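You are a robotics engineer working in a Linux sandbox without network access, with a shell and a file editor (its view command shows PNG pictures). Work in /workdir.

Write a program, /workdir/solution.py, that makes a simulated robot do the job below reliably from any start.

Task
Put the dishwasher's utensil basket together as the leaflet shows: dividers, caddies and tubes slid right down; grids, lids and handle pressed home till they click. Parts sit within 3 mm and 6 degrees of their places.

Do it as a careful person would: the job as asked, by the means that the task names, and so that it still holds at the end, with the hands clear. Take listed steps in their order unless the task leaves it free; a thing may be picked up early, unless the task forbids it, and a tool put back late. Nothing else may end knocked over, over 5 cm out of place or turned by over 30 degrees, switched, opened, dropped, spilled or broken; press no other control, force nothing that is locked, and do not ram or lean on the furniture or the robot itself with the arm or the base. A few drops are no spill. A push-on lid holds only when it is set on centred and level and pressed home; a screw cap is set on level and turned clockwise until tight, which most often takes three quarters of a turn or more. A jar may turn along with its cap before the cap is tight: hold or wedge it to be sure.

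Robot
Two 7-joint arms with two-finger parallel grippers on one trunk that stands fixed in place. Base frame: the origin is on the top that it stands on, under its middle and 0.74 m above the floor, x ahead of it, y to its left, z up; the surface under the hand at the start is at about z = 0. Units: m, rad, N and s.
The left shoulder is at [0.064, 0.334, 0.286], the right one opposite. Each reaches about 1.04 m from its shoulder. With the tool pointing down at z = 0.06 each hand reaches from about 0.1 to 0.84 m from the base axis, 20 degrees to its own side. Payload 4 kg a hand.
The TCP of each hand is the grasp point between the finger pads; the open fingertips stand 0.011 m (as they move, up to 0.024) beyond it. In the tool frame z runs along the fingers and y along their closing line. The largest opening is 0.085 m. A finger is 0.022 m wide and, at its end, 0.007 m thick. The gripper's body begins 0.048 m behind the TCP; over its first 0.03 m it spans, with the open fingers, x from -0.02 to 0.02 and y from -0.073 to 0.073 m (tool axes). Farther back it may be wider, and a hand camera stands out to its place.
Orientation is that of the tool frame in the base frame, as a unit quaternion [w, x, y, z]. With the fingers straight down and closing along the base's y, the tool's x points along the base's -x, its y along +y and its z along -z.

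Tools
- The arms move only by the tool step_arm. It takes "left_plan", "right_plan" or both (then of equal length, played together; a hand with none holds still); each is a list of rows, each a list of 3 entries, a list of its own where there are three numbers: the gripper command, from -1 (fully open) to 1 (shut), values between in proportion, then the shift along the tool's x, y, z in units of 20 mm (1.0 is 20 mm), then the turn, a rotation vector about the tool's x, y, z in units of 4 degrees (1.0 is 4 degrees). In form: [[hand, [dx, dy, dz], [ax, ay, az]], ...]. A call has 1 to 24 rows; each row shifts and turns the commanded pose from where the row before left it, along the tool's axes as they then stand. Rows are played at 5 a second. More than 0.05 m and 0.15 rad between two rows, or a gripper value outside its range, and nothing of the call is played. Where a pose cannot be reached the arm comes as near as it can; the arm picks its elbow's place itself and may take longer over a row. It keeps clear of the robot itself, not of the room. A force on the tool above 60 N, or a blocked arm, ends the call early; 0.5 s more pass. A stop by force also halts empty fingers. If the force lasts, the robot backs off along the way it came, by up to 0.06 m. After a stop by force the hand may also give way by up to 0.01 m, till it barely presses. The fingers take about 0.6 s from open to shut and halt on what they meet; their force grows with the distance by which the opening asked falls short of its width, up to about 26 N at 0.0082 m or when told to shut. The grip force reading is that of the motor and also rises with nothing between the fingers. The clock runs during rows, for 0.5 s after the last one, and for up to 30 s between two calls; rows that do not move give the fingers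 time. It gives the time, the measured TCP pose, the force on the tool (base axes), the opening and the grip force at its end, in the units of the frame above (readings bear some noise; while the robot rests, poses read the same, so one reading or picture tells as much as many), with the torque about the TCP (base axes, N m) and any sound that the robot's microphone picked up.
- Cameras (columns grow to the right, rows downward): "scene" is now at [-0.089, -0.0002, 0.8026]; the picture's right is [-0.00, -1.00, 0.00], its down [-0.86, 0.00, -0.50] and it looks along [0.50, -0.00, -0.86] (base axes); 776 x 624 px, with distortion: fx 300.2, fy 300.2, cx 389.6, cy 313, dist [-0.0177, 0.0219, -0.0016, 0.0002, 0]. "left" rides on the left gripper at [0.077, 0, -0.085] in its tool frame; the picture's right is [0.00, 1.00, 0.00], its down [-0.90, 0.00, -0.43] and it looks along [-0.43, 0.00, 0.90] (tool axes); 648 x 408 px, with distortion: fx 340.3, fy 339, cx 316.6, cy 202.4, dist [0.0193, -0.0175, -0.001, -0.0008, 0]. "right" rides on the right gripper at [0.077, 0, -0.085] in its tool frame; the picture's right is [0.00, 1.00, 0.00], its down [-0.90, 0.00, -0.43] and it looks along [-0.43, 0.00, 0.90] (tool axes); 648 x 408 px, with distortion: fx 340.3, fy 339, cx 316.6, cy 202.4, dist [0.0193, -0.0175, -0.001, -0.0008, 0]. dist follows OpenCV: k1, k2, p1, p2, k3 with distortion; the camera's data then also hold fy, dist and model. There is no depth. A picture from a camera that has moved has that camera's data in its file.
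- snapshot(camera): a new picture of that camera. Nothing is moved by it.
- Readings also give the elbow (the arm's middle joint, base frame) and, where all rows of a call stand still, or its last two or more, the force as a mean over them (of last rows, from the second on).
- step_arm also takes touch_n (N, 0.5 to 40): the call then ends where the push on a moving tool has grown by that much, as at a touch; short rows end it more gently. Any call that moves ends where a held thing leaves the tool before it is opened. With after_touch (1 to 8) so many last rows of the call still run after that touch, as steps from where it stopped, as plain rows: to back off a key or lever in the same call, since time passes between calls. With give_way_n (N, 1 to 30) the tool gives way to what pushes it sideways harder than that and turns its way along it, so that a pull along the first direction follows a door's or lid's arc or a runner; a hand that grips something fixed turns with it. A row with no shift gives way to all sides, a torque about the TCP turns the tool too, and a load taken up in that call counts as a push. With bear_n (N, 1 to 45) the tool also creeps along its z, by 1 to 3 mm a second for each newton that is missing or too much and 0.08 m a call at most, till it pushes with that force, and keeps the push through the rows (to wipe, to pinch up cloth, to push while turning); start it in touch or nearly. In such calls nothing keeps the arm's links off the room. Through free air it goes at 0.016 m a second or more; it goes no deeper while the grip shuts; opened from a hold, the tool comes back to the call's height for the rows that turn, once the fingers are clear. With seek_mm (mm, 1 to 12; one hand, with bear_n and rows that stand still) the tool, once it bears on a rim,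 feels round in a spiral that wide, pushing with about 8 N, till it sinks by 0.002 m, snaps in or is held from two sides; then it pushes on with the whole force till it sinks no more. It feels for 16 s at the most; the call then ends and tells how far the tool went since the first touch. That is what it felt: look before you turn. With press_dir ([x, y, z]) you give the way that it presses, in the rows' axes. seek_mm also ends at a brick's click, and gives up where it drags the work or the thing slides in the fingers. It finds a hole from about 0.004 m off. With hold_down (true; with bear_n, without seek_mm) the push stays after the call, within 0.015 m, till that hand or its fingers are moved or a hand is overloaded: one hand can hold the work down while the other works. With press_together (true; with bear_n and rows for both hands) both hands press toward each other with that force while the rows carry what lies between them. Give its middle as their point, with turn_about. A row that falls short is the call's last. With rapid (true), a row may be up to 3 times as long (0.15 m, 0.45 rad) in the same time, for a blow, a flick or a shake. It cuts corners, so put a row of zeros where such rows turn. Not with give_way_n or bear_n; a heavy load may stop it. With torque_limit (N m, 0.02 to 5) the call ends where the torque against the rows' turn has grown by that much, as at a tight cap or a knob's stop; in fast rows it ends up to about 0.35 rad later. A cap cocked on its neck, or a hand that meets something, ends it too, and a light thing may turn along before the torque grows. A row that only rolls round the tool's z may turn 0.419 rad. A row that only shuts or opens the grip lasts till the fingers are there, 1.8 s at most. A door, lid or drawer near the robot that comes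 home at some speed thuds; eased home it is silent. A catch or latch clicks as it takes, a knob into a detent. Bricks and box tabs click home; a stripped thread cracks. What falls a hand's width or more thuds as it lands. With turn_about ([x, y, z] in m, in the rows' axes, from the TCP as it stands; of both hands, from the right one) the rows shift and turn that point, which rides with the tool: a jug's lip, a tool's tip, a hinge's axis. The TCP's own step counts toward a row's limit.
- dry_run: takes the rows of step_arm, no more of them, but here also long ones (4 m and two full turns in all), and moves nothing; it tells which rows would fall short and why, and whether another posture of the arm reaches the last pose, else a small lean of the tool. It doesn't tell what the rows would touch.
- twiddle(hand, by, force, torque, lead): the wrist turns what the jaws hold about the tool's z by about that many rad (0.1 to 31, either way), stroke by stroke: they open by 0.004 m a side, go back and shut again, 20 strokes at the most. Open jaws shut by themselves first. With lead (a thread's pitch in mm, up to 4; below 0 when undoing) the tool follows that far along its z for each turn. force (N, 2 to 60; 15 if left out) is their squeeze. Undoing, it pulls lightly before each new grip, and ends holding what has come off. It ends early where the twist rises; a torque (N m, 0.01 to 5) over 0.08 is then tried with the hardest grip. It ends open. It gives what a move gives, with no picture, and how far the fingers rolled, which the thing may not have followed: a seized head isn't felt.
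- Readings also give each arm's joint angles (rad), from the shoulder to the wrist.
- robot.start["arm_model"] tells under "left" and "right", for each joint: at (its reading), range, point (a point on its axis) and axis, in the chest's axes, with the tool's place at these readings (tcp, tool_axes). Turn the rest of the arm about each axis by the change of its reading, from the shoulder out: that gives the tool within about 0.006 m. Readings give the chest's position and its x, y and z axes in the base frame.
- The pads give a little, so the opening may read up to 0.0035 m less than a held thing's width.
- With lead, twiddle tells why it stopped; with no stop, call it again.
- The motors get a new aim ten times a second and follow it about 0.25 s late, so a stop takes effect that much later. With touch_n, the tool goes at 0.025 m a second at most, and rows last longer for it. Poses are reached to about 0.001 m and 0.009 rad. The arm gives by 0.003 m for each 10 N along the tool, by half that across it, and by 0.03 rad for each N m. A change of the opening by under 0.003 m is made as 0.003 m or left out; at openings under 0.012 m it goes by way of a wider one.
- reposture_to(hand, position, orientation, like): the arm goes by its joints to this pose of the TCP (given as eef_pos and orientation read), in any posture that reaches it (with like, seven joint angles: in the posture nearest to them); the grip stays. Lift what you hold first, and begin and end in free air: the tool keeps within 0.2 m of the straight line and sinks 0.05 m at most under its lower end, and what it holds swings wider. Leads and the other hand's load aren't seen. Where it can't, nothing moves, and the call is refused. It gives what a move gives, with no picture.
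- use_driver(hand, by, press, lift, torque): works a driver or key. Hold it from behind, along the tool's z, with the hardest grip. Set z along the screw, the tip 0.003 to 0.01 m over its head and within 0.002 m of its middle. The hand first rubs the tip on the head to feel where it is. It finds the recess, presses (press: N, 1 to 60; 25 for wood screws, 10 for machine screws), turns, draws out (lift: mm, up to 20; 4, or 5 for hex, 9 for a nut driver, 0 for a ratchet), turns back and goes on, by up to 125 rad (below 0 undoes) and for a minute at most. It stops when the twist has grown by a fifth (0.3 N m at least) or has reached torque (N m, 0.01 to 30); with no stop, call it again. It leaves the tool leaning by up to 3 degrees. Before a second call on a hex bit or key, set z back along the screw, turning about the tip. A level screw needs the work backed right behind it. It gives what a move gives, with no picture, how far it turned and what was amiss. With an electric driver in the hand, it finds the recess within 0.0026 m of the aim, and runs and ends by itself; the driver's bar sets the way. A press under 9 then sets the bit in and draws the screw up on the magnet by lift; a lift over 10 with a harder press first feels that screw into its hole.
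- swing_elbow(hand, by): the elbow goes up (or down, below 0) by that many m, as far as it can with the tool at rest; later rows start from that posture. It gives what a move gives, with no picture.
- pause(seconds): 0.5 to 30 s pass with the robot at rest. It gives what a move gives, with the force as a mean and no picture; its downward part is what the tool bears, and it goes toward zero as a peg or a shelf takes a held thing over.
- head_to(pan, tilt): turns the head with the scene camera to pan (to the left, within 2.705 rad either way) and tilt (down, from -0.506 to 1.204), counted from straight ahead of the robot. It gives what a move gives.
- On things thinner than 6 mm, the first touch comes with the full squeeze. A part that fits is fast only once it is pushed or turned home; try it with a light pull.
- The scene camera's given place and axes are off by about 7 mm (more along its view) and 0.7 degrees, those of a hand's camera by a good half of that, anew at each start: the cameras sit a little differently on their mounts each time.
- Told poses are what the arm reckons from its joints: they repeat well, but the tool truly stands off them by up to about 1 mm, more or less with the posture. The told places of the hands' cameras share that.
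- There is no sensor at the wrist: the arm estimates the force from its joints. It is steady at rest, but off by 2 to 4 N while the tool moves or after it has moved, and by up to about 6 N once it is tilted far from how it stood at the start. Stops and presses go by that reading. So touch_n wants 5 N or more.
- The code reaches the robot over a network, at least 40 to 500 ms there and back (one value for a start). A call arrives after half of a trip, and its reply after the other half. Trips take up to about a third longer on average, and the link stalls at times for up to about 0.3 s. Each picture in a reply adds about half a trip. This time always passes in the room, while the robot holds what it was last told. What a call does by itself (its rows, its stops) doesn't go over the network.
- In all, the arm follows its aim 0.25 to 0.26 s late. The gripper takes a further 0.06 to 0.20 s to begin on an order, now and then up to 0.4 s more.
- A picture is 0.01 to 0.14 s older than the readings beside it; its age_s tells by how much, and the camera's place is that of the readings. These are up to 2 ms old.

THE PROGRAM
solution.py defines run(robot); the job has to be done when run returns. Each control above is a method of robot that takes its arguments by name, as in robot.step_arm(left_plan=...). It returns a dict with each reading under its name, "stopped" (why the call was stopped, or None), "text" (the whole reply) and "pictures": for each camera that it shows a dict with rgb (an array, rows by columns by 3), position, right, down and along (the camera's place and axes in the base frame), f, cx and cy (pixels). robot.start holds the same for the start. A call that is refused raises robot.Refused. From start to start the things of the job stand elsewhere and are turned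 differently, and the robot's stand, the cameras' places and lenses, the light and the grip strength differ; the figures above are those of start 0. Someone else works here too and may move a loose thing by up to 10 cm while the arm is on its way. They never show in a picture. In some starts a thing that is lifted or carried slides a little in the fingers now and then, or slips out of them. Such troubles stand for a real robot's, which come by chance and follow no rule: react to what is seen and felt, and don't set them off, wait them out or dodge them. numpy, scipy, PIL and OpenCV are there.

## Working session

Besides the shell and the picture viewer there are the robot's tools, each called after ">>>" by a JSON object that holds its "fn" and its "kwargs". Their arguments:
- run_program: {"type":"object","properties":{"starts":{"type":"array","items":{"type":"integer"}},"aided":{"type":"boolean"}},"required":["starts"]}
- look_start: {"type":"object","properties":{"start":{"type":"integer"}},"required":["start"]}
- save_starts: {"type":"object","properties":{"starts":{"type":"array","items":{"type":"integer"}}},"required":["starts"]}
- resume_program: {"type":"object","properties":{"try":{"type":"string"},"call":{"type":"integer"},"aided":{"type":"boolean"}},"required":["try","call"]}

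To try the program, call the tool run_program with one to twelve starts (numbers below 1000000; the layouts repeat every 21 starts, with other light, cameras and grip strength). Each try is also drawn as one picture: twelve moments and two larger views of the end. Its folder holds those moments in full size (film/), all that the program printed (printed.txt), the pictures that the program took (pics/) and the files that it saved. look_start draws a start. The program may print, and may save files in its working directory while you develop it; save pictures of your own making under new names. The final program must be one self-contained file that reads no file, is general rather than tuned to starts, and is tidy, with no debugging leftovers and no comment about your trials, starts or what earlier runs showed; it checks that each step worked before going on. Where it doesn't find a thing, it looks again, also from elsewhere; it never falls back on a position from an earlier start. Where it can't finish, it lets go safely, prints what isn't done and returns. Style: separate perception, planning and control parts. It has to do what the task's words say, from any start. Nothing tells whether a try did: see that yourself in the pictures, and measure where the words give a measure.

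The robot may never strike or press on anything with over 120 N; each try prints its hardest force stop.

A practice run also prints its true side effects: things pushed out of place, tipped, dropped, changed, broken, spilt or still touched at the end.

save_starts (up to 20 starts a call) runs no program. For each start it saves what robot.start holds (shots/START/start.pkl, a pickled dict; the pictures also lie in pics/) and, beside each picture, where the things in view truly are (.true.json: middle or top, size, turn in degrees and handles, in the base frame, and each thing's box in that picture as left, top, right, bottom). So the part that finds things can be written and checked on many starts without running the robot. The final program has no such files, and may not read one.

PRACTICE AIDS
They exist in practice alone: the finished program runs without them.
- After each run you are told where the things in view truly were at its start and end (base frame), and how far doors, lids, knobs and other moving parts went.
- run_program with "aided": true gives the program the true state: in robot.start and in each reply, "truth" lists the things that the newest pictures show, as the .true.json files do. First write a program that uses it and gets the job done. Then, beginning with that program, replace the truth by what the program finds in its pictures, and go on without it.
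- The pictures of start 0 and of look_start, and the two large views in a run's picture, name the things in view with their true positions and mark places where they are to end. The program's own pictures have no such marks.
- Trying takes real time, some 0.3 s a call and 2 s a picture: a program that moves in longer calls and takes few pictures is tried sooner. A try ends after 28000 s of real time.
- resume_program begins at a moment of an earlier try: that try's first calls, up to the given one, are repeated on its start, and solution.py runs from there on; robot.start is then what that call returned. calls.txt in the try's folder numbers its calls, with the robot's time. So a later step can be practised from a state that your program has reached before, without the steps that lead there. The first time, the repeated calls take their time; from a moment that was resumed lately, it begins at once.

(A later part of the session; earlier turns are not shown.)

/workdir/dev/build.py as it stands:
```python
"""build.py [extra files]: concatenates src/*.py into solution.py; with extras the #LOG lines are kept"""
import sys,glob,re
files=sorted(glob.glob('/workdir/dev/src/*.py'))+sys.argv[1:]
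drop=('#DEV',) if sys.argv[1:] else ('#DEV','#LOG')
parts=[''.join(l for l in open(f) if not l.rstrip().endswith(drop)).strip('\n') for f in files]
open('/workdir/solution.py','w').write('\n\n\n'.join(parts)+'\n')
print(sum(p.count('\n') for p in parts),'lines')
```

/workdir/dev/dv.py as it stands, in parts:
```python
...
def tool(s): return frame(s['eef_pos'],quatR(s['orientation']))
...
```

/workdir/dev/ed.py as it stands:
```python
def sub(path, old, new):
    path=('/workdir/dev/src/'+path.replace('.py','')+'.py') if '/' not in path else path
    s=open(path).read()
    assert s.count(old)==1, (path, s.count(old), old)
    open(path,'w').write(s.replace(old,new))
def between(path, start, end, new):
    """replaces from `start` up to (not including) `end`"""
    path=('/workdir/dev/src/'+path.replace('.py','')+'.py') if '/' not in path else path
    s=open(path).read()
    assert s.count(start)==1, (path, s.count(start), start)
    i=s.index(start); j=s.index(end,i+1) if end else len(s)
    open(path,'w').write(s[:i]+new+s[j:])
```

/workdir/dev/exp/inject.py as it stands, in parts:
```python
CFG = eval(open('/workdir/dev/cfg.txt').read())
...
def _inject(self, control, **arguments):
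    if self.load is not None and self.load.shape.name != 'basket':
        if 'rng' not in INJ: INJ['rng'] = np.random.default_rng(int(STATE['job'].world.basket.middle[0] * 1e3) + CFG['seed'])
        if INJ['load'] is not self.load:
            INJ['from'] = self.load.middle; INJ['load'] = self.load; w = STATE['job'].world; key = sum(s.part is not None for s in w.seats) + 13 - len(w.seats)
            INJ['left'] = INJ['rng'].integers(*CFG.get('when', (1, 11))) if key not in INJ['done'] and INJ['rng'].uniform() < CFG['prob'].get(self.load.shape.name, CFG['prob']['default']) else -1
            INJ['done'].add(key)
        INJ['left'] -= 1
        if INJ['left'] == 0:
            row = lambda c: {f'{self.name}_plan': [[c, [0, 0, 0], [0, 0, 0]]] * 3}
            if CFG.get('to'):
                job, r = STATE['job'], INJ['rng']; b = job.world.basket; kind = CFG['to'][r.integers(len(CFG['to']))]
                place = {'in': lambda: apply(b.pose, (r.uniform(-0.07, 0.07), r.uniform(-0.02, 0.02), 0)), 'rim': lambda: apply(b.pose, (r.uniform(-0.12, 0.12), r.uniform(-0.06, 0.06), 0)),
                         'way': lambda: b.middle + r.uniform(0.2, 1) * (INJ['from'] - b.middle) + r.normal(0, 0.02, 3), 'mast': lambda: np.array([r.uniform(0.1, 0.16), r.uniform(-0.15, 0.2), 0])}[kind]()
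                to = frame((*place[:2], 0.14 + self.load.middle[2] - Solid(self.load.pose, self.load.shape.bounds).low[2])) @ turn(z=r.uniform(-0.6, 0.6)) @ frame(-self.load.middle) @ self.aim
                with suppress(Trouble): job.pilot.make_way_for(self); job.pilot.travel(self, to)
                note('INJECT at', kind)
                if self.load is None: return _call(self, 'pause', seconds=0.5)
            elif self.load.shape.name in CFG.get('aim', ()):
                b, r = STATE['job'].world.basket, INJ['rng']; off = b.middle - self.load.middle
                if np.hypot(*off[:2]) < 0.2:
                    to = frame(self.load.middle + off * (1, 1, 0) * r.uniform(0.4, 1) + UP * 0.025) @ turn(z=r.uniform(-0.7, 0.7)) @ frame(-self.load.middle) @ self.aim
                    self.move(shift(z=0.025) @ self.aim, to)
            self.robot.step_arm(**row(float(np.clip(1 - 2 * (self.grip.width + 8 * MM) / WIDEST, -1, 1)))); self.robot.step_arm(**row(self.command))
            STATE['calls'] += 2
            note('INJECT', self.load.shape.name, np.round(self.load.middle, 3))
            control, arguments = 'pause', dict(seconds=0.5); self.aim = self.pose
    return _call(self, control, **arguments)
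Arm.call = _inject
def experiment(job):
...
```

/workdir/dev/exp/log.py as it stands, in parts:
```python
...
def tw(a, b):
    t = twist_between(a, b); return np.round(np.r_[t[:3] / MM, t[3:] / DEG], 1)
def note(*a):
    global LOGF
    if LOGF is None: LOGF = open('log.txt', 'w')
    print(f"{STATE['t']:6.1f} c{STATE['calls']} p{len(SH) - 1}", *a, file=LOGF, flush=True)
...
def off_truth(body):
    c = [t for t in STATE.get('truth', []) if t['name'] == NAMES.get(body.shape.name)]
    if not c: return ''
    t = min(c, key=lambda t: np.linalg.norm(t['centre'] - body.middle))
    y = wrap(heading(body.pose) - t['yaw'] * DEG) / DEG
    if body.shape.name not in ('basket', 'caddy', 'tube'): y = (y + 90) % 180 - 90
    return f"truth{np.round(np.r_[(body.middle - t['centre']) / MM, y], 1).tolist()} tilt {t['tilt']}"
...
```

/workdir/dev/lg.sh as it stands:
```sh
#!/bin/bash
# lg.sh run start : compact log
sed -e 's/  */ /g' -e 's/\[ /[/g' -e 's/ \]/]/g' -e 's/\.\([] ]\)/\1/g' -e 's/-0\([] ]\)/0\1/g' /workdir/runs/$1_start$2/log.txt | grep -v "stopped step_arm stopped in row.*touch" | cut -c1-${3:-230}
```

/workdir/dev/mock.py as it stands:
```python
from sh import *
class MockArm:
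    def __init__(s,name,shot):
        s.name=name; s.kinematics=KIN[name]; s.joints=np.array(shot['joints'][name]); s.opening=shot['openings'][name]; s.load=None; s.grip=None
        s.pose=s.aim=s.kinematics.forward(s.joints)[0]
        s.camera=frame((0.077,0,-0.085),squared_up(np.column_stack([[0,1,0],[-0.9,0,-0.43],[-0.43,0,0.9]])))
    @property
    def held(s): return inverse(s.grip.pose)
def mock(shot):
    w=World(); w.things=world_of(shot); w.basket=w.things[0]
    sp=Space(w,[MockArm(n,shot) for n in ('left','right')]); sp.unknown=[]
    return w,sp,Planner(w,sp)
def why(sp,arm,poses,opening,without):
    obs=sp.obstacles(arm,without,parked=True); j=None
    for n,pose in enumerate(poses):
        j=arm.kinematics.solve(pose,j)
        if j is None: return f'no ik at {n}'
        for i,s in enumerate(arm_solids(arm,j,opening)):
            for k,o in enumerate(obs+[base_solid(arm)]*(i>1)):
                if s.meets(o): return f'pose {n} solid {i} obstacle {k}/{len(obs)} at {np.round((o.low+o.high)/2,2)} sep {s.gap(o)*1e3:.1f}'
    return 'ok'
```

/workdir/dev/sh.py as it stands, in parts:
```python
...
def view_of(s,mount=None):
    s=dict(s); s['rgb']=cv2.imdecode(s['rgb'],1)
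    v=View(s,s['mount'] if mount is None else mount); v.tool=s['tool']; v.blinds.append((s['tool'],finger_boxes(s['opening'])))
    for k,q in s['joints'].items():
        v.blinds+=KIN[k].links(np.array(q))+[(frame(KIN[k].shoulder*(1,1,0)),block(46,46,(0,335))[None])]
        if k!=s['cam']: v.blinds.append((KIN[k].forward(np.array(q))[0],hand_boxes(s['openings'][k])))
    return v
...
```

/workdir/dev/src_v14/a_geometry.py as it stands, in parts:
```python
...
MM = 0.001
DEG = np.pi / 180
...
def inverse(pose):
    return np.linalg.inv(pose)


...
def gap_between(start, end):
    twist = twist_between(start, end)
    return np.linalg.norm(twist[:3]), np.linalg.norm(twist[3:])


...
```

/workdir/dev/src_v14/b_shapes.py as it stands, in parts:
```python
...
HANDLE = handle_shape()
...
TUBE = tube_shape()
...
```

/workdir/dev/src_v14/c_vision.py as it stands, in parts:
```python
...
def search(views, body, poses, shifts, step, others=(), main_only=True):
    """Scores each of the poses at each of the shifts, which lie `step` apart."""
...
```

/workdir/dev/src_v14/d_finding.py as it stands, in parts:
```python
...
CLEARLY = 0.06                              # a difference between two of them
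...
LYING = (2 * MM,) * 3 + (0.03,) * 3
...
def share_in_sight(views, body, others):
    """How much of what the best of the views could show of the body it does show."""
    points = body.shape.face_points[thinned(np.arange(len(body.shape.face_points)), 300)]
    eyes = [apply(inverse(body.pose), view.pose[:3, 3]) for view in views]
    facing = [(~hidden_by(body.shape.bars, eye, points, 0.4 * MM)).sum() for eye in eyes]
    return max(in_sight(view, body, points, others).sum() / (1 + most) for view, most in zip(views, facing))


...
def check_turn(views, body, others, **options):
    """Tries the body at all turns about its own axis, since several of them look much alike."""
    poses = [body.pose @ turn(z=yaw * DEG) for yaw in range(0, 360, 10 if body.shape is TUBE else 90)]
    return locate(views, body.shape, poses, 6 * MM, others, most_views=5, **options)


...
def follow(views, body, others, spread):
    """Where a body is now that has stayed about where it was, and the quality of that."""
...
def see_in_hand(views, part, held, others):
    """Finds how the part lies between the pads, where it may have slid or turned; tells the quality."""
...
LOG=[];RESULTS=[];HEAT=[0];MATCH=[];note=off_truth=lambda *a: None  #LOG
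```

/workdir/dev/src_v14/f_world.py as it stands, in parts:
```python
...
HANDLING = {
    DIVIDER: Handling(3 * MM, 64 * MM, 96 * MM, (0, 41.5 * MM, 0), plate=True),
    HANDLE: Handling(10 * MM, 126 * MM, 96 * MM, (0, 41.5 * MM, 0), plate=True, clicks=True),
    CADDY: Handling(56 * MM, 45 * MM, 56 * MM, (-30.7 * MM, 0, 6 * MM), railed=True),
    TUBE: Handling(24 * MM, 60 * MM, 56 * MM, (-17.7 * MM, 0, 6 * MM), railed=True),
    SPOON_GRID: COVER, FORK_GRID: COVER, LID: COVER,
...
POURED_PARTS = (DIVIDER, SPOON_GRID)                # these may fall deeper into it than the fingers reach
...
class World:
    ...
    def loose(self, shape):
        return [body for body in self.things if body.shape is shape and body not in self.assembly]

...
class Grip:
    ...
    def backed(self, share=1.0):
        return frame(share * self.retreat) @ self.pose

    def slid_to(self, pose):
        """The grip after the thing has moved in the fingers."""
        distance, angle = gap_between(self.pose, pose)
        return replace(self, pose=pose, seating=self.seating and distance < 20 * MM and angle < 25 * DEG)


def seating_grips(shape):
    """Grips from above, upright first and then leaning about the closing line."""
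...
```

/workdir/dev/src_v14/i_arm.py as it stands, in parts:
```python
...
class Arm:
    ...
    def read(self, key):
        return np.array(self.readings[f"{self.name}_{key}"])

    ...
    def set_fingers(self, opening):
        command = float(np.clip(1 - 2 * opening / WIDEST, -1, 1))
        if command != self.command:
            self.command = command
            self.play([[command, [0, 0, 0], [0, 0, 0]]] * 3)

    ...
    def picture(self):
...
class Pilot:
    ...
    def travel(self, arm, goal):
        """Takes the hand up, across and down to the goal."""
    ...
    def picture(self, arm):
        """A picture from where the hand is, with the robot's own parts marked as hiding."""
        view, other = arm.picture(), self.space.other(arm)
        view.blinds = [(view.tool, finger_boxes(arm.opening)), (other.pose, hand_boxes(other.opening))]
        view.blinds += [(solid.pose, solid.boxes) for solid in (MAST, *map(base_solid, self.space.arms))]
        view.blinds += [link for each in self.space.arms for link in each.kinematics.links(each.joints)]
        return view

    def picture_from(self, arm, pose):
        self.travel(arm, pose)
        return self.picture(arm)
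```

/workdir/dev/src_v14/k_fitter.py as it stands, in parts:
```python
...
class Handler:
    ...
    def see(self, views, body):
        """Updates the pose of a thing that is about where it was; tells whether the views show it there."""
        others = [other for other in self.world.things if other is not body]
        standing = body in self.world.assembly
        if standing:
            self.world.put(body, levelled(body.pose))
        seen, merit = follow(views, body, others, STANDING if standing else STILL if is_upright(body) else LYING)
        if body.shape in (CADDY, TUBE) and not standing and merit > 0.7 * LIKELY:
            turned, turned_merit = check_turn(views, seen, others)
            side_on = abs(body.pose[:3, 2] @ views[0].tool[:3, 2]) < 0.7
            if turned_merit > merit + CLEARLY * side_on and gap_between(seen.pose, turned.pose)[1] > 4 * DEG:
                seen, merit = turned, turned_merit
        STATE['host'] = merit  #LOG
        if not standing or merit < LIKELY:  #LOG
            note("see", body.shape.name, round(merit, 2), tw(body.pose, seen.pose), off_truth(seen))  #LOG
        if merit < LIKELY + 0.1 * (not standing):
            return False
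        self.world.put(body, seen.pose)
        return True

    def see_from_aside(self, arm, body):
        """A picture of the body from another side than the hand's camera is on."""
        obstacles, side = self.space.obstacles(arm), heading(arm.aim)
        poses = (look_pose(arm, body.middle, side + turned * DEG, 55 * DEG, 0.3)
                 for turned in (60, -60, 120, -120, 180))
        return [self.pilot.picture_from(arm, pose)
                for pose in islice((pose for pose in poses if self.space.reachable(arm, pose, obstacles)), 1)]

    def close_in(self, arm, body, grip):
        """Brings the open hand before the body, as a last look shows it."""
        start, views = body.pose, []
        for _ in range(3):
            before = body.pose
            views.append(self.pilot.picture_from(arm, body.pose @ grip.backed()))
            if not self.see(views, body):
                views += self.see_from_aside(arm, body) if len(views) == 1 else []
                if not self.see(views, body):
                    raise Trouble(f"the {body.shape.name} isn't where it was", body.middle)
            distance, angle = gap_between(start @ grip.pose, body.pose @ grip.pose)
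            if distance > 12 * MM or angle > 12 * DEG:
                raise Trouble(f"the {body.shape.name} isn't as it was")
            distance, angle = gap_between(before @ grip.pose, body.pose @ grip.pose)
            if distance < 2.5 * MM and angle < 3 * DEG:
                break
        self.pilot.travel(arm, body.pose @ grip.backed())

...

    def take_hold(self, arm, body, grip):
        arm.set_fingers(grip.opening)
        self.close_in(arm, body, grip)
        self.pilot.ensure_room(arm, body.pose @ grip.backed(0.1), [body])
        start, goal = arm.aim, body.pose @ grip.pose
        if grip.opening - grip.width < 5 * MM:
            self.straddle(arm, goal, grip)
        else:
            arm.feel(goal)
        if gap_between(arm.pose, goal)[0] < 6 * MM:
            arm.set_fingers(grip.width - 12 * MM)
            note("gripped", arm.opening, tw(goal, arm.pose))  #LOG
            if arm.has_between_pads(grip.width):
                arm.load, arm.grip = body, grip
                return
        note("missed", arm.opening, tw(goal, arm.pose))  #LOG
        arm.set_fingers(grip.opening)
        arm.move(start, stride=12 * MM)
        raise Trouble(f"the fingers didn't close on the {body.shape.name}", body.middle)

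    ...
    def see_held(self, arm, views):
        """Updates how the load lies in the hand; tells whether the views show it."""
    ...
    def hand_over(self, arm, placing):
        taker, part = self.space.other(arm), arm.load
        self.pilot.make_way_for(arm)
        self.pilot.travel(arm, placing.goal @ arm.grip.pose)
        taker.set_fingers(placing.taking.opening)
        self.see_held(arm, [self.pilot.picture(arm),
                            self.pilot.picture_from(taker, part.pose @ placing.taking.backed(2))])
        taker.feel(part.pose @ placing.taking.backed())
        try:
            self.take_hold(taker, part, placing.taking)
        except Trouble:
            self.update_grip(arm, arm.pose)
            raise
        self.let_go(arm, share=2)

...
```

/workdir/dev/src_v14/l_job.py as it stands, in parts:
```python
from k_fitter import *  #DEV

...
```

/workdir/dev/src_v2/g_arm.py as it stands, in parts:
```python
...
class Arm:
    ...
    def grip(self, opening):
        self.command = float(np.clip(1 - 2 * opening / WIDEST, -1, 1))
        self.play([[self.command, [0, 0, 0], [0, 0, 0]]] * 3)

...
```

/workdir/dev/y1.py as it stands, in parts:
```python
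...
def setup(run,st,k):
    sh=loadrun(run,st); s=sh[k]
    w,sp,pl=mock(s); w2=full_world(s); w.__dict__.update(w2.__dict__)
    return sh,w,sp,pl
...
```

View /tmp/o.png

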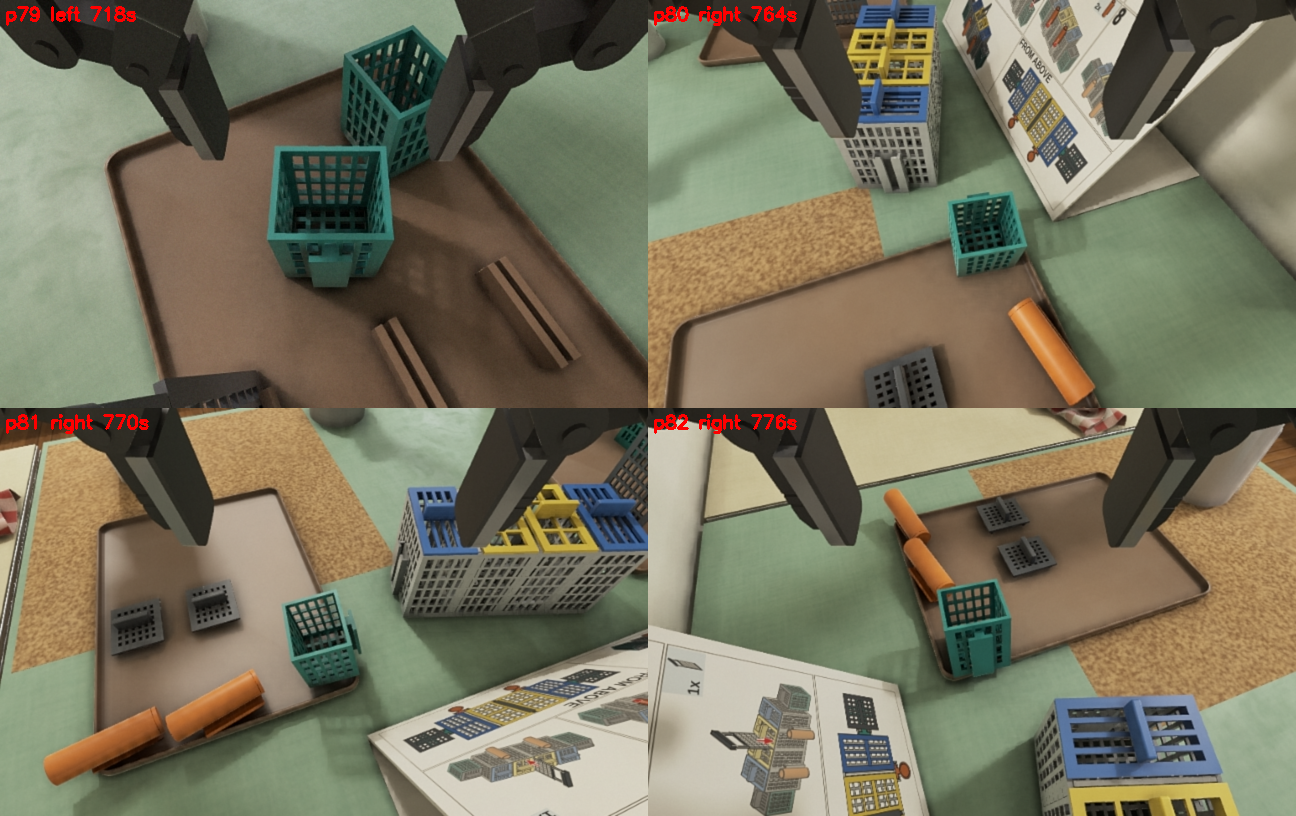

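```bash
cd /workdir/dev; cat > w13.py <<'E'
from y1 import *
sh,w,sp,pl=setup(43,126,137)
tube=[b for b in w.loose(TUBE)][0]; others=[b for b in w.things if b is not tube]
for ks in ([137],[135,137],[135,136,137]):
    views=[view_of(sh[k]) for k in ks]
    seen,merit=follow(views,tube,others,LYING); turned,tm=check_turn(views,seen,others)
    print(ks,round(merit,2),tw(tube.pose,seen.pose),round(tm,2),tw(seen.pose,turned.pose),share_in_sight(views,seen,others))
E
python3 w13.py; grep -l HANDOVER ../runs/0*/log.txt | wc -l; grep -h -A3 "HANDOVER" ../runs/04*/log.txt | grep -E "see (tube|caddy) [0-9]" | cut -c1-170
```

```text
[137] 0.68 [-0.17 -1.39  1.93  0.48  0.14 -0.02] 0.7 [  -0.02    5.83   -1.63   -8.95  100.04 -133.08] 0.958904109589041
[135, 137] 0.78 [-0.02 -0.58  0.55  0.02  0.11  0.03] 0.79 [ 0.01 -0.05  0.06  0.02  0.01 -0.03] 0.990909090909091
[135, 136, 137] 0.8 [ 0.15 -0.4   0.78  0.18 -0.09 -0.01] 0.8 [-0.02 -0.08  0.06  0.02  0.06 -0.04] 0.990909090909091
63
1472.0 c707 p151 see tube 0.7 [ 0.4 -0.5 -0.4 -0.  -1.5 -2. ] truth[1.6, -0.4, -0.4, 1.3] tilt 44
1389.7 c700 p157 see tube 0.67 [ 0.5  0.  -0.7 -0.9 -0.8 -0.1] truth[0.2, 0.5, -0.8, -12.4] tilt 35
1269.1 c581 p128 see caddy 0.66 [ 0.7  0.8  0.7 -0.  -0.1 -0.6] truth[-0.5, 1.1, -1.2, -0.5] tilt 40
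2169.6 c984 p208 see tube 0.76 [  1.2  -0.6  -0.4  -0.4 -15.4  21.1] truth[0.6, -0.1, -1.1, 0.8] tilt 33
2192.7 c994 p211 see tube 0.8 [  0.8  -0.7   0.2   1.2 -15.6  21.4] truth[1.2, -0.4, -0.1, 0.4] tilt 35
2216.0 c1004 p214 see tube 0.77 [  0.5  -1.5  -0.6   9.6 -20.5  12.7] truth[1.0, -0.1, -0.3, 0.1] tilt 61
2491.9 c1115 p239 see tube 0.71 [ 0.2 -0.6 -0.7  0.1 -2.3  0.6] truth[0.6, 0.3, -0.8, -1.1] tilt 57
1131.4 c508 p113 see caddy 0.72 [ 0.3 -0.5  0.5 -0.2 -0.2 -0.2] truth[1.2, -0.5, 0.3, 0.1] tilt 44
1721.1 c780 p171 see tube 0.7 [ 0.2 -1.3  1.  -0.9  2.8  2.1] truth[1.3, -1.2, -0.5, -0.9] tilt 52
1723.9 c783 p172 see tube 0.8 [ 0.6 -0.1  0.   0.   0.2  0.7] truth[1.6, -1.4, -0.4, -0.2] tilt 52
1297.2 c498 p109 see caddy 0.73 [ 1.1 -1.6  0.6 -0.6 -0.1 -0. ] truth[0.9, 0.0, -0.5, -0.7] tilt 45
2660.6 c936 p214 see tube 0.71 [ 0.6  0.9  1.1  0.8 -0.9 -0.1] truth[0.9, 1.9, -0.8, -2.8] tilt 43
 857.1 c404 p89 see caddy 0.71 [-0.2 -0.2 -0.6 -0.2 -0.1  0.1] truth[0.8, -0.3, -0.1, -0.0] tilt 45
1149.2 c551 p119 see tube 0.73 [ 0.9  0.1 -0.7 -0.   0.1 -0.2] truth[2.3, 0.2, -1.4, 0.2] tilt 38
1258.8 c595 p127 see tube 0.6 [ 0.2 -1.7 -0.  -0.6  0.8 -0.5] truth[1.1, -2.1, 0.7, 0.4] tilt 37
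1112.6 c512 p109 see caddy 0.8 [-2.1 -1.   0.2 -0.1  0.3  0.1] truth[-1.4, 0.8, -0.3, -0.5] tilt 36
2236.4 c983 p200 see tube 0.73 [ 0.8 -0.  -0.3  0.5  0.2 -0.9] truth[0.2, -0.4, -0.0, -0.3] tilt 37
2144.5 c935 p211 see tube 0.66 [ 0.1 -1.6  1.4 -0.3 -0.1  0.3] truth[1.0, -0.3, 1.3, 0.5] tilt 36
1436.4 c494 p113 see caddy 0.74 [ 0.6 -0.9  0.6  0.2  0.5 -0.2] truth[1.4, 0.4, -0.3, -0.5] tilt 44
1874.0 c656 p147 see tube 0.73 [ 0.7 -2.1  0.8 -1.4 -0.4  0.9] truth[1.6, -0.1, -0.8, 2.4] tilt 40
1788.9 c808 p176 see tube 0.68 [ 0.2  0.2 -0.1 -0.1  0.5  0.1] truth[1.4, -0.8, -0.8, 0.8] tilt 39
1177.6 c542 p114 see caddy 0.66 [ 0.2 -0.1  0.1 -0.3 -0.1 -0.3] truth[0.5, -0.5, -0.1, 0.0] tilt 52
1513.4 c721 p153 see tube 0.68 [ 0.9 -1.   1.2  0.8 -0.2 -0.6] truth[1.3, -0.8, 0.5, 0.3] tilt 37
1628.5 c764 p161 see tube 0.72 [-0.3  0.8  0.1  0.8  1.   1. ] truth[0.9, -0.2, -0.1, -0.7] tilt 52
1308.3 c514 p107 see caddy 0.75 [ 1.1 -0.2 -0.4  0.2  0.5 -0. ] truth[1.4, 0.0, -0.5, -0.2] tilt 45
2013.2 c805 p177 see tube 0.61 [-1.4 -3.6  0.3 -1.8 -0.7  0.2] truth[-0.3, -1.9, -1.2, 1.3] tilt 51
2017.2 c808 p178 see tube 0.67 [-0.2  0.3 -1.2  0.7 -0.9 -0.6] truth[-0.5, -2.1, -1.9, 0.9] tilt 51
1563.7 c720 p153 see tube 0.69 [ -3.   -0.2   0.8   9.7 100.6 -97.9] truth[0.6, -5.7, -3.5, -130.0] tilt 43
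1591.3 c730 p156 see tube 0.62 [ -5.6   1.2  -0.2 -26.2 -76.9 106.9] truth[-2.4, 1.5, -0.5, -6.3] tilt 37
1618.0 c740 p159 see tube 0.61 [-0.2  1.6  0.3  0.5 -0.7  0.9] truth[-3.1, 1.5, 0.0, -8.4] tilt 55
1490.1 c708 p157 see tube 0.64 [-0.7 -0.2 -1.  -0.2 -1.4 -0.4] truth[-2.2, -0.9, -1.7, 0.4] tilt 51
 929.5 c460 p95 see caddy 0.72 [-0.1 -0.5  0.  -0.1  0.1 -0.3] truth[1.5, -0.1, -0.4, -0.8] tilt 36
1681.8 c856 p177 see tube 0.72 [ 1.4 -0.6 -0.   0.2 -3.1 -2. ] truth[1.7, -0.3, -0.4, 1.7] tilt 45
1684.4 c859 p178 see tube 0.8 [ 0.2  0.1  0.1  0.1 -0.5 -0.6] truth[1.9, -0.2, -0.2, 1.1] tilt 45
1277.4 c656 p137 see tube 0.74 [  -0.2    4.5    0.3   -8.7   99.6 -133.5] truth[1.0, 11.4, 4.8, -163.5] tilt 38
 726.3 c355 p80 see caddy 0.81 [ 1.  -0.1 -0.3  0.1 -0.2 -0. ] truth[1.3, -0.1, 0.0, -0.6] tilt 45
1343.1 c683 p153 see tube 0.67 [-0.5 -0.7 -0.2  0.7  1.6  0.2] truth[0.6, -2.0, -1.1, -2.3] tilt 52
```

```bash
cd /workdir/dev; python3 - <<'E'
from ed import *
sub('k_fitter','''    def close_in(self, arm, body, grip):
        """Brings the open hand before the body, as a last look shows it."""
        start, views = body.pose, []
''','''    def close_in(self, arm, body, grip, earlier_views=()):
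        """Brings the open hand before the body, as a last look shows it."""
        start, views = body.pose, list(earlier_views)
''')
sub('k_fitter','''views[0].tool[:3, 2]) < 0.7''','''views[-1].tool[:3, 2]) < 0.7''')
sub('k_fitter','''    def take_hold(self, arm, body, grip):
        arm.set_fingers(grip.opening)
        self.close_in(arm, body, grip)
''','''    def take_hold(self, arm, body, grip, earlier_views=()):
        arm.set_fingers(grip.opening)
        self.close_in(arm, body, grip, earlier_views)
''')
sub('k_fitter','''        self.see_held(arm, [self.pilot.picture(arm),
                            self.pilot.picture_from(taker, part.pose @ placing.taking.backed(2))])
''','''        views = [self.pilot.picture(arm), self.pilot.picture_from(taker, part.pose @ placing.taking.backed(2))]
        self.see_held(arm, views)
''')
sub('k_fitter','''self.take_hold(taker, part, placing.taking)''','''self.take_hold(taker, part, placing.taking, views[:1])''')
sub('f_world','''        distance, angle = gap_between(self.pose, pose)
        return replace(self, pose=pose, seating=self.seating and distance < 20 * MM and angle < 25 * DEG)
''','''        distance, angle = gap_between(self.pose, pose)
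        if self.seating and distance < 20 * MM and angle < 25 * DEG:
            return replace(self, pose=pose)
        return replace(self, pose=pose, retreat=(pose @ inverse(self.pose))[:3, :3] @ self.retreat, seating=False)
''')
E
./lg.sh 043 122 200 | awk '$1>1305' | grep -vE "route|work|miss|recheck|world" | uniq | head -70
```

```text
1307.1 c609 p128 INJECT at rim
1307.1 c611 p128 INJECT tube [0.433 0.256 0.18]
1311.7 c612 p128 TROUBLE the tube slipped out of the fingers
1350.5 c626 p132 follow basket 0.65 [0.1 -0.6 0.2 0 0 -0.1] truth[-0.3, -1.2, 9.1, -0.4] tilt 0
1350.5 c626 p132 seated? tube 0.0 truth[-66.3, 243.6, -3.9, 14.5] tilt 0
1350.5 c626 p132 seated? tube 0.0 truth[-109.0, -179.5, 16.2, 94.2] tilt 97
1350.5 c626 p132 tumbled tube 0.76 0.92 0.69 [0.473 0.365 0.025] 98 1 truth[0.2, -2.3, 1.2, -4.5] tilt 97
1350.5 c626 p132 == tube right from [0.456 -0.16 0.044] seat lean 1 cost 0.0
1378.9 c632 p133 see tube 0.72 [0.8 0.7 -0.6 -0.3 -0.1 -2.4] truth[0.0, -1.5, -0.7, 0.7] tilt 0
1385.6 c635 p133 gripped 0.0228 [0.1 0.6 -0.2 -0.1 -0.1 0]
1387.0 c636 p133 -> seat [-0.052 -0.065 0] -90 0.0
1395.0 c639 p133 watcher [0.34 0.33 0.22]
1416.5 c654 p139 entry None [-1.5 1.1 50.5 0 0.1 -0.2]
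1423.3 c656 p139 down -0.4 [-1.6 -1.4 1.2]
1429.8 c662 p141 seat 0.6 [-0.5 0.2 -0.8 0.4 0.9 -0.6] truth[0.2, -0.6, -0.6, 0.0] tilt 0
1429.8 c662 p141 == tube left from [0.473 0.365 0.025] PINCH20 lean 16 cost 1.4
1451.0 c671 p142 see tube 0.72 [-0.1 0.8 -1.7 -145.1 -84.8 -22.6] truth[-0.6, 1.3, -7.2, -172.9] tilt 97
1451.0 c671 p142 TROUBLE the tube isn't as it was
1451.0 c671 p142 slide basket left [-30 -25 0 0 0 8]
1470.2 c679 p143 gripped 0.006 [0.2 -0.2 -0.4 0.1 -0.1 -0.1]
1477.3 c684 p144 slid 0.71 [-0.6 -0.2 0 0 0 -0.3]
1506.4 c697 p148 follow basket 0.64 [-0.1 0.3 0 0 0 0.1] truth[0.1, -1.7, 8.9, 0.4] tilt 0
1506.4 c697 p148 seated? tube 0.0 truth[39.6, -97.7, 0.0, 0.4] tilt 0
1506.4 c697 p148 tumbled tube 0.78 0.92 0.69 [0.473 0.365 0.025] 97 0 truth[0.1, -1.7, 0.7, -3.1] tilt 97
1506.4 c697 p148 == tube left from [0.473 0.365 0.025] PINCH20 lean 15 cost 1.4
1528.2 c702 p149 see tube 0.69 [-0.4 -1.4 3.1 0.7 -1 -0.4] truth[-0.4, -2.9, 2.9, -6.9] tilt 97
1531.2 c705 p150 see tube 0.7 [-0.2 0.1 0.1 0 0.4 0.3] truth[-0.5, -2.9, 3.2, -5.5] tilt 97
1537.9 c708 p150 gripped 0.02 [0.1 0.1 0.4 0.1 0.1 0.1]
1539.3 c709 p150 -> HANDOVER [0.363 0.026 0.239] -96 -0.2
1563.7 c720 p153 see tube 0.69 [-3 -0.2 0.8 9.7 100.6 -97.9] truth[0.6, -5.7, -3.5, -130.0] tilt 43
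1563.7 c720 p153 TROUBLE the tube isn't as it was
1563.7 c720 p153 -> HANDOVER [0.369 0.027 0.241] 95 -0.4
1591.3 c730 p156 see tube 0.62 [-5.6 1.2 -0.2 -26.2 -76.9 106.9] truth[-2.4, 1.5, -0.5, -6.3] tilt 37
1591.3 c730 p156 TROUBLE the tube isn't as it was
1591.3 c730 p156 -> HANDOVER [0.342 0.025 0.244] -103 -0.1
1618.0 c740 p159 see tube 0.61 [-0.2 1.6 0.3 0.5 -0.7 0.9] truth[-3.1, 1.5, 0.0, -8.4] tilt 55
1624.6 c743 p159 gripped 0.0236 [0.5 0.2 -0.1 0.1 -0.5 -0.6]
1628.7 c745 p159 -> seat [0.052 -0.065 0] -90 0.0
1650.0 c750 p159 watcher [0.32 0.19 0.22]
1677.2 c770 p167 entry None [-1.2 2.3 50.8 0.8 0 -0.5]
1683.4 c772 p167 down -0.6 [-0.5 0.1 -0.1]
1690.0 c778 p169 seat 0.66 [-0.9 -0.7 -0.5 0.2 1 -0.5] truth[0.7, -1.3, -0.3, 1.6] tilt 0
1690.0 c778 p169 == handle left from [0.403 0.365 0.081] seat lean 0 cost 0.0
1706.7 c785 p170 see handle 0.65 [1.4 0.3 -0.8 0 -0.7 0.2] truth[0.3, -1.4, -1.4, -0.2] tilt 0
1713.5 c788 p170 gripped 0.0096 [0 0 -0.4 0 0.1 -0.3]
1714.9 c789 p170 -> seat [0 0 0.004] 0 0.0
1730.4 c793 p170 watcher [0.48 0 0.29]
1737.9 c795 p170 INJECT at way
1737.9 c797 p170 INJECT handle [0.414 0.351 0.22]
1742.8 c798 p170 TROUBLE the handle slipped out of the fingers
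1781.0 c811 p174 follow basket 0.66 [0 -0.2 0.2 0 0 -0.1] truth[0.0, -1.5, 9.1, 0.0] tilt 0
1781.0 c811 p174 seated? handle 0.02 truth[103.2, -158.5, 39.3, -20.7] tilt 97
1781.0 c811 p174 tumbled handle 0.76 0.92 0.71 [0.302 0.286 0.041] 97 0 truth[-0.3, -1.5, -0.8, 0.2] tilt 97
1781.0 c811 p174 == handle left from [0.302 0.286 0.041] PINCH3 lean 43 cost 4.9
1806.0 c816 p175 see handle 0.62 [-1.2 -0.3 -0.4 -1.2 0.1 0.2] truth[-1.3, -2.3, -0.2, -0.3] tilt 97
1813.3 c819 p175 gripped 0.0028 [-0.6 -0.2 0.9 0.1 -0.1 0.1]
1814.8 c820 p175 -> HANDOVER [0.364 0.068 0.232] -6 -1.0
1842.4 c831 p178 see handle 0.25 [3.9 -0.5 -4.4 -1 -0.8 -1.9] truth[3.0, -8.4, 12.2, -2.1] tilt 65
1851.5 c836 p179 see handle 0.4 [-1.7 0.6 1.5 0.3 0.1 0.9] truth[0.6, -8.8, 16.9, 0.8] tilt 65
1851.5 c836 p179 TROUBLE the handle isn't where it was
1893.5 c850 p183 follow basket 0.68 [0.1 0.1 0.2 0 0 0.2] truth[0.1, -1.4, 9.1, 0.2] tilt 0
1893.5 c850 p183 -> HANDOVER [0.394 0.04 0.212] -26 -1.3
1924.9 c861 p186 see handle 0.42 [0.4 3.2 -2.1 0.9 -0.6 0.6] truth[-5.1, -8.3, 6.1, 0.1] tilt 67
1933.7 c865 p187 see handle 0.41 [-0.5 0.9 -0.9 0.1 -0.4 0.4] truth[-5.9, -9.9, 8.0, 0.2] tilt 67
1933.7 c865 p187 TROUBLE the handle isn't where it was
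1972.5 c879 p191 follow basket 0.69 [0 0 0.1 0 0 0] truth[0.2, -1.4, 9.0, 0.2] tilt 0
1972.5 c879 p191 -> HANDOVER [0.364 0.076 0.255] -2 -1.1
2010.4 c891 p194 see handle 0.48 [-11.3 -4.5 2.1 0.9 1.1 3.2] truth[-7.1, -17.6, 4.9, 2.9] tilt 98
2022.0 c897 p195 see handle 0.44 [-2.7 1.2 2.4 0.5 0.5 0.8] truth[-1.8, -11.8, 5.8, 0.6] tilt 98
2022.0 c897 p195 TROUBLE the handle isn't where it was
```

```bash
cd /workdir/dev; ./lg.sh 043 122 200 | awk '$1>2020' | grep -vE "route|work|miss|recheck|world" | uniq | head -30; python3 sh.py 043 122 "[175,176,177,178,179,184]" 3
```

```text
2022.0 c897 p195 see handle 0.44 [-2.7 1.2 2.4 0.5 0.5 0.8] truth[-1.8, -11.8, 5.8, 0.6] tilt 98
2022.0 c897 p195 TROUBLE the handle isn't where it was
2067.0 c911 p199 follow basket 0.69 [0 -0.2 0.3 0 0 -0.1] truth[0.1, -1.5, 9.2, 0.1] tilt 0
2067.0 c911 p199 -> LAY None None None
2087.1 c917 p200 room: no ik
2114.9 c924 p200 heard thud
2149.8 c938 p204 follow basket 0.63 [1 4.7 0 0 0 -1] truth[0.1, -1.8, 8.9, 0.1] tilt 0
2149.8 c938 p204 seated? handle 0.09 truth[147.6, 128.7, 77.7, -58.6] tilt 89
2149.8 c938 p204 tumbled handle 0.98 0.9 0.78 [0.259 0.002 0.002] 89 -2 truth[-0.3, -0.6, -0.6, -11.1] tilt 89
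2149.8 c938 p204 == handle left from [0.259 0.002 0.002] PINCH83 lean 0 cost 3.3
2168.4 c942 p205 see handle 0.75 [-0.4 -0.2 0.6 0 0.3 -0.1] truth[-0.7, -0.7, 0.3, -6.9] tilt 89
2181.0 c947 p205 gripped 0.0828 [0.6 3.3 -1.9 -0.2 -0.3 -0.2]
2182.3 c948 p205 -> HANDOVER [0.365 0.055 0.216] -96 -1.4
2202.6 c959 p208 see handle 0.65 [-0.2 2.3 -1.2 0.2 -0.1 -0.2] truth[0.6, -0.3, -0.6, 0.3] tilt 45
2205.7 c962 p209 see handle 0.74 [0.1 1.1 -0.8 0 -0.1 -0.1] truth[0.5, 0.7, -1.4, 0.3] tilt 45
2212.4 c965 p209 gripped 0.0096 [0.1 0.8 -0.6 0.2 -0.2 0]
2216.0 c967 p209 -> seat [0 0 0.004] 0 0.0
2229.7 c970 p209 watcher [0.38 0.27 0.29]
2264.2 c996 p219 entry None [-0.3 1 87.6 0 -0.2 -0.2]
2272.5 c998 p219 down -0.1 [-0.7 -2.5 0.3]
2281.7 c1005 p219 pressed True
2288.4 c1011 p221 seat 0.69 [0.4 -0.3 -1.7 0 -0.2 0] truth[-0.5, -0.9, -1.5, 0.3] tilt 0
2300.5 c1014 p221 cpu 211
```

View /tmp/o.png

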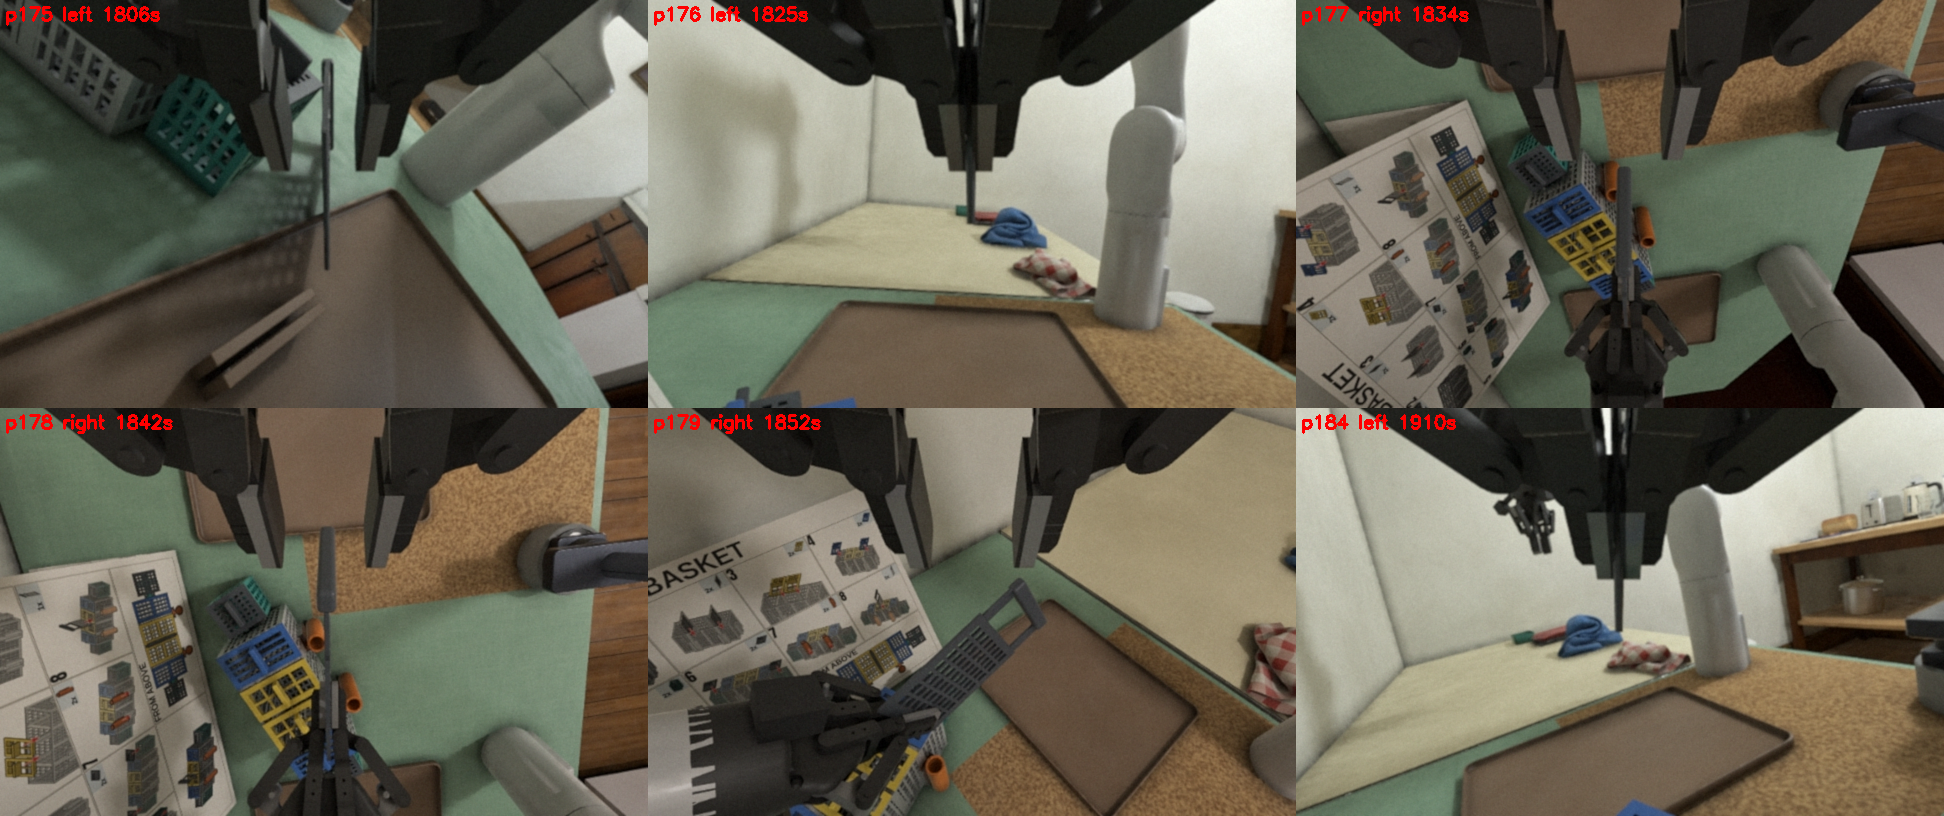

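```bash
cd /workdir/dev; python3 - <<'E'
from ed import *
sub('k_fitter','''        views = [self.pilot.picture(arm), self.pilot.picture_from(taker, part.pose @ placing.taking.backed(2))]
        self.see_held(arm, views)
''','''        waiting = part.pose @ placing.taking.backed(2)
        views = [self.pilot.picture(arm), self.pilot.picture_from(taker, waiting)]
        if HANDLING[part.shape].plate:      # both hands' cameras may see it edge-on
            views += self.see_from_aside(taker, part)
            self.pilot.travel(taker, waiting)
        self.see_held(arm, views)
''')
sub('k_fitter','''placing.taking, views[:1])''','''placing.taking, views)''')
sub('k_fitter','''            if turned_merit > merit + CLEARLY * side_on and gap_between(seen.pose, turned.pose)[1] > 4 * DEG:
                seen, merit = turned, turned_merit
''','''            angle = gap_between(seen.pose, turned.pose)[1]
            if turned_merit > merit + CLEARLY * side_on and angle > 4 * DEG:
                if len(views) == 1 and angle > 45 * DEG:
                    note("one view turns it by", round(angle / DEG), round(merit, 2), round(turned_merit, 2), off_truth(turned))  #LOG
                    return False
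                seen, merit = turned, turned_merit
''')
E
cat > w13.py <<'E'
from y1 import *
sh,w,sp,pl=setup(43,122,176)
h=w.loose(HANDLE)[0]; T=[t for t in sh[179]['truth'] if 'handle' in t['name']][0]['centre']; p0=h.pose
for ks in ([176,177],[176,177,179]):
    views=[view_of(sh[k]) for k in ks]; h.pose=p0
    m=see_in_hand(views,h,inverse(views[0].tool)@p0,w.things)
    print(ks,round(m,2),tw(p0,h.pose),(h.middle-T)/MM)
    views.append(view_of(sh[178])); seen,merit=follow(views,h,w.things,LYING); print('  follow',merit,(seen.middle-T)/MM)
E
python3 w13.py; grep -h -E "see (tube|caddy) [0-9]" ../runs/0[234]*/log.txt | python3 -c "
import sys,re,numpy as np
n=0
for l in sys.stdin:
    m=re.search(r'\[(.*?)\] truth\[(.*?)\] tilt (\d+)',l)
    if not m: continue
    n+=1; t=np.array(m[1].split(),float)
    if np.linalg.norm(t[3:])>45: print(l.strip()[:170])
print(n)"
```

```text
[176, 177] 0.55 [-0.67 -0.98 -1.23 -0.95 -0.56  0.41] [0.28 0.6  5.52]
  follow 0.5916373982327916 [0.32 2.12 5.06]
[176, 177, 179] 0.76 [-0.5   0.78  0.37  4.64 -0.78 -0.06] [-0.21 -1.11  0.36]
  follow 0.7364368584081769 [-0.4  -0.82  0.15]
1544.5 c712 p157 see tube 0.76 [  -0.7   -0.3   -0.4    1.2    0.2 -170.7] truth[-9.3, 0.6, -2.7, -167.6] tilt 0
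1560.8 c717 p158 see tube 0.81 [  1.4  -0.4   2.2  -0.8   0.  167. ] truth[-0.2, 0.2, -0.5, -0.6] tilt 0
1591.7 c730 p160 see tube 0.4 [-14.7 -12.    1.4  -1.4   0.9 -54.3] truth[-17.6, -12.5, 0.3, -14.1] tilt 0
866.2 c408 p89 see caddy 0.39 [ 14.9 -25.2  -2.3 -51.1  49.1 154.3] truth[-2.7, 8.3, 18.2, -160.1] tilt 0
872.6 c412 p90 see caddy 0.44 [ 13.9 -17.8  -0.9  28.  -25.3 -89.2] truth[-8.6, 15.1, 18.3, -68.1] tilt 0
1276.1 c594 p131 see tube 0.59 [ -1.1   0.6  -0.1 -71.2  70.4  -8.4] truth[-3.8, -3.2, -6.8, -172.7] tilt 84
1297.2 c602 p132 see tube 0.66 [  0.6   0.1   1.5  70.1 -69.8   5.3] truth[-0.1, 0.2, -1.1, -2.3] tilt 84
1780.0 c763 p171 see tube 0.53 [   1.2   58.5    1.8 -108.6  -11.7   17.4] truth[-553.0, 578.2, 109.2, 110.2] tilt 0
1874.6 c790 p179 see tube 0.52 [-41.4  19.1   1.3 -79.4 -32.1  64.4] truth[-485.9, 701.0, 81.9, 95.9] tilt 0
1932.8 c808 p184 see tube 0.42 [ -7.2  58.6  -0.7  46.4 -74.2 -46.5] truth[-320.5, 858.2, 29.6, -42.7] tilt 0
2184.8 c875 p202 see tube 0.52 [-61.2 -32.6   2.   82.3  -2.9  10.7] truth[-360.1, 991.1, 64.6, 99.7] tilt 0
2197.2 c879 p203 see tube 0.49 [-61.5 -27.3   0.8  91.1  -6.8   7.4] truth[-360.0, 994.3, 64.3, 94.6] tilt 0
2242.3 c894 p207 see tube 0.62 [  3.3 -27.2   1.8  85.6  -5.3   8.5] truth[-295.3, 994.8, 64.8, 96.4] tilt 0
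2325.8 c909 p211 see tube 0.59 [ -6.6 -64.7   0.9  57.8 143.5 -66.4] truth[-292.0, 822.9, 116.3, -37.8] tilt 0
2348.1 c914 p212 see tube 0.5 [-30.  -13.7   1.2  48.9  90.9 -54.2] truth[-320.0, 807.9, 117.1, 159.2] tilt 0
2353.7 c917 p213 see tube 0.43 [  0.4  -8.3   2.2 -17.9 -40.4  18.1] truth[-289.8, 814.7, 120.5, -17.8] tilt 0
2449.8 c942 p219 see tube 0.46 [-34.9 -27.7   1.2  29.2  65.1 -32.8] truth[-333.2, 942.2, 91.7, -27.2] tilt 0
2616.2 c976 p229 see tube 0.43 [  -2.    -6.4    0.9  -99.7  -74.8 -127.7] truth[-373.3, 873.5, 109.2, 143.5] tilt 0
2723.7 c996 p235 see tube 0.53 [ 24.9 -14.3   1.5 -77.6  34.  -39.6] truth[-485.5, 854.7, 148.8, 43.0] tilt 0
2818.3 c1018 p241 see tube 0.54 [  -6.5    3.6   -3.9 -175.9    3.3   -5.9] truth[-455.2, 892.3, 55.3, -97.0] tilt 0
3098.7 c1089 p260 see tube 0.56 [   2.   -23.5    1.8 -115.6  -11.  -135.9] truth[-356.4, 903.3, 5.8, -93.1] tilt 0
1090.4 c516 p114 see caddy 0.45 [  2.   -5.7  -1.8   2.5   0.1 -88. ] truth[-11.6, 1.9, 4.6, -176.3] tilt 90
1624.2 c772 p161 see tube 0.68 [ -0.1   1.    0.3 154.7 -22.9  -2. ] truth[0.9, 2.1, 6.8, -90.9] tilt 90
2347.7 c1057 p226 see tube 0.72 [  0.1  -0.5   4.9 -78.7  -3.9  -3.4] truth[0.0, 0.2, 2.5, 0.7] tilt 90
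1043.5 c456 p101 see caddy 0.37 [  5.8  -9.4   2.6  -2.4  -1.5 -91.3] truth[-22.1, 17.7, -10.5, -113.5] tilt 31
1160.1 c500 p113 see caddy 0.49 [  35.8  -23.2    0.5   -3.8   -1.7 -142.5] truth[10.1, 2.1, -12.8, -164.5] tilt 31
1168.1 c504 p114 see caddy 0.5 [  35.9  -23.1    1.1   -4.2   -2.1 -144.5] truth[10.3, 2.4, -12.2, -166.5] tilt 31
1451.0 c671 p142 see tube 0.72 [  -0.1    0.8   -1.7 -145.1  -84.8  -22.6] truth[-0.6, 1.3, -7.2, -172.9] tilt 97
1563.7 c720 p153 see tube 0.69 [ -3.   -0.2   0.8   9.7 100.6 -97.9] truth[0.6, -5.7, -3.5, -130.0] tilt 43
1591.3 c730 p156 see tube 0.62 [ -5.6   1.2  -0.2 -26.2 -76.9 106.9] truth[-2.4, 1.5, -0.5, -6.3] tilt 37
1277.4 c656 p137 see tube 0.74 [  -0.2    4.5    0.3   -8.7   99.6 -133.5] truth[1.0, 11.4, 4.8, -163.5] tilt 38
485
```

```bash
cd /workdir/dev; python3 - <<'E'
s=open('exp/inject.py').read()
s=s.replace("            if CFG.get('to'):\n","            self.aim = self.pose\n            if CFG.get('to'):\n")
open('exp/inject.py','w').write(s)
E
python3 build.py exp/log.py exp/inject.py
```

```text
3138 lines
```

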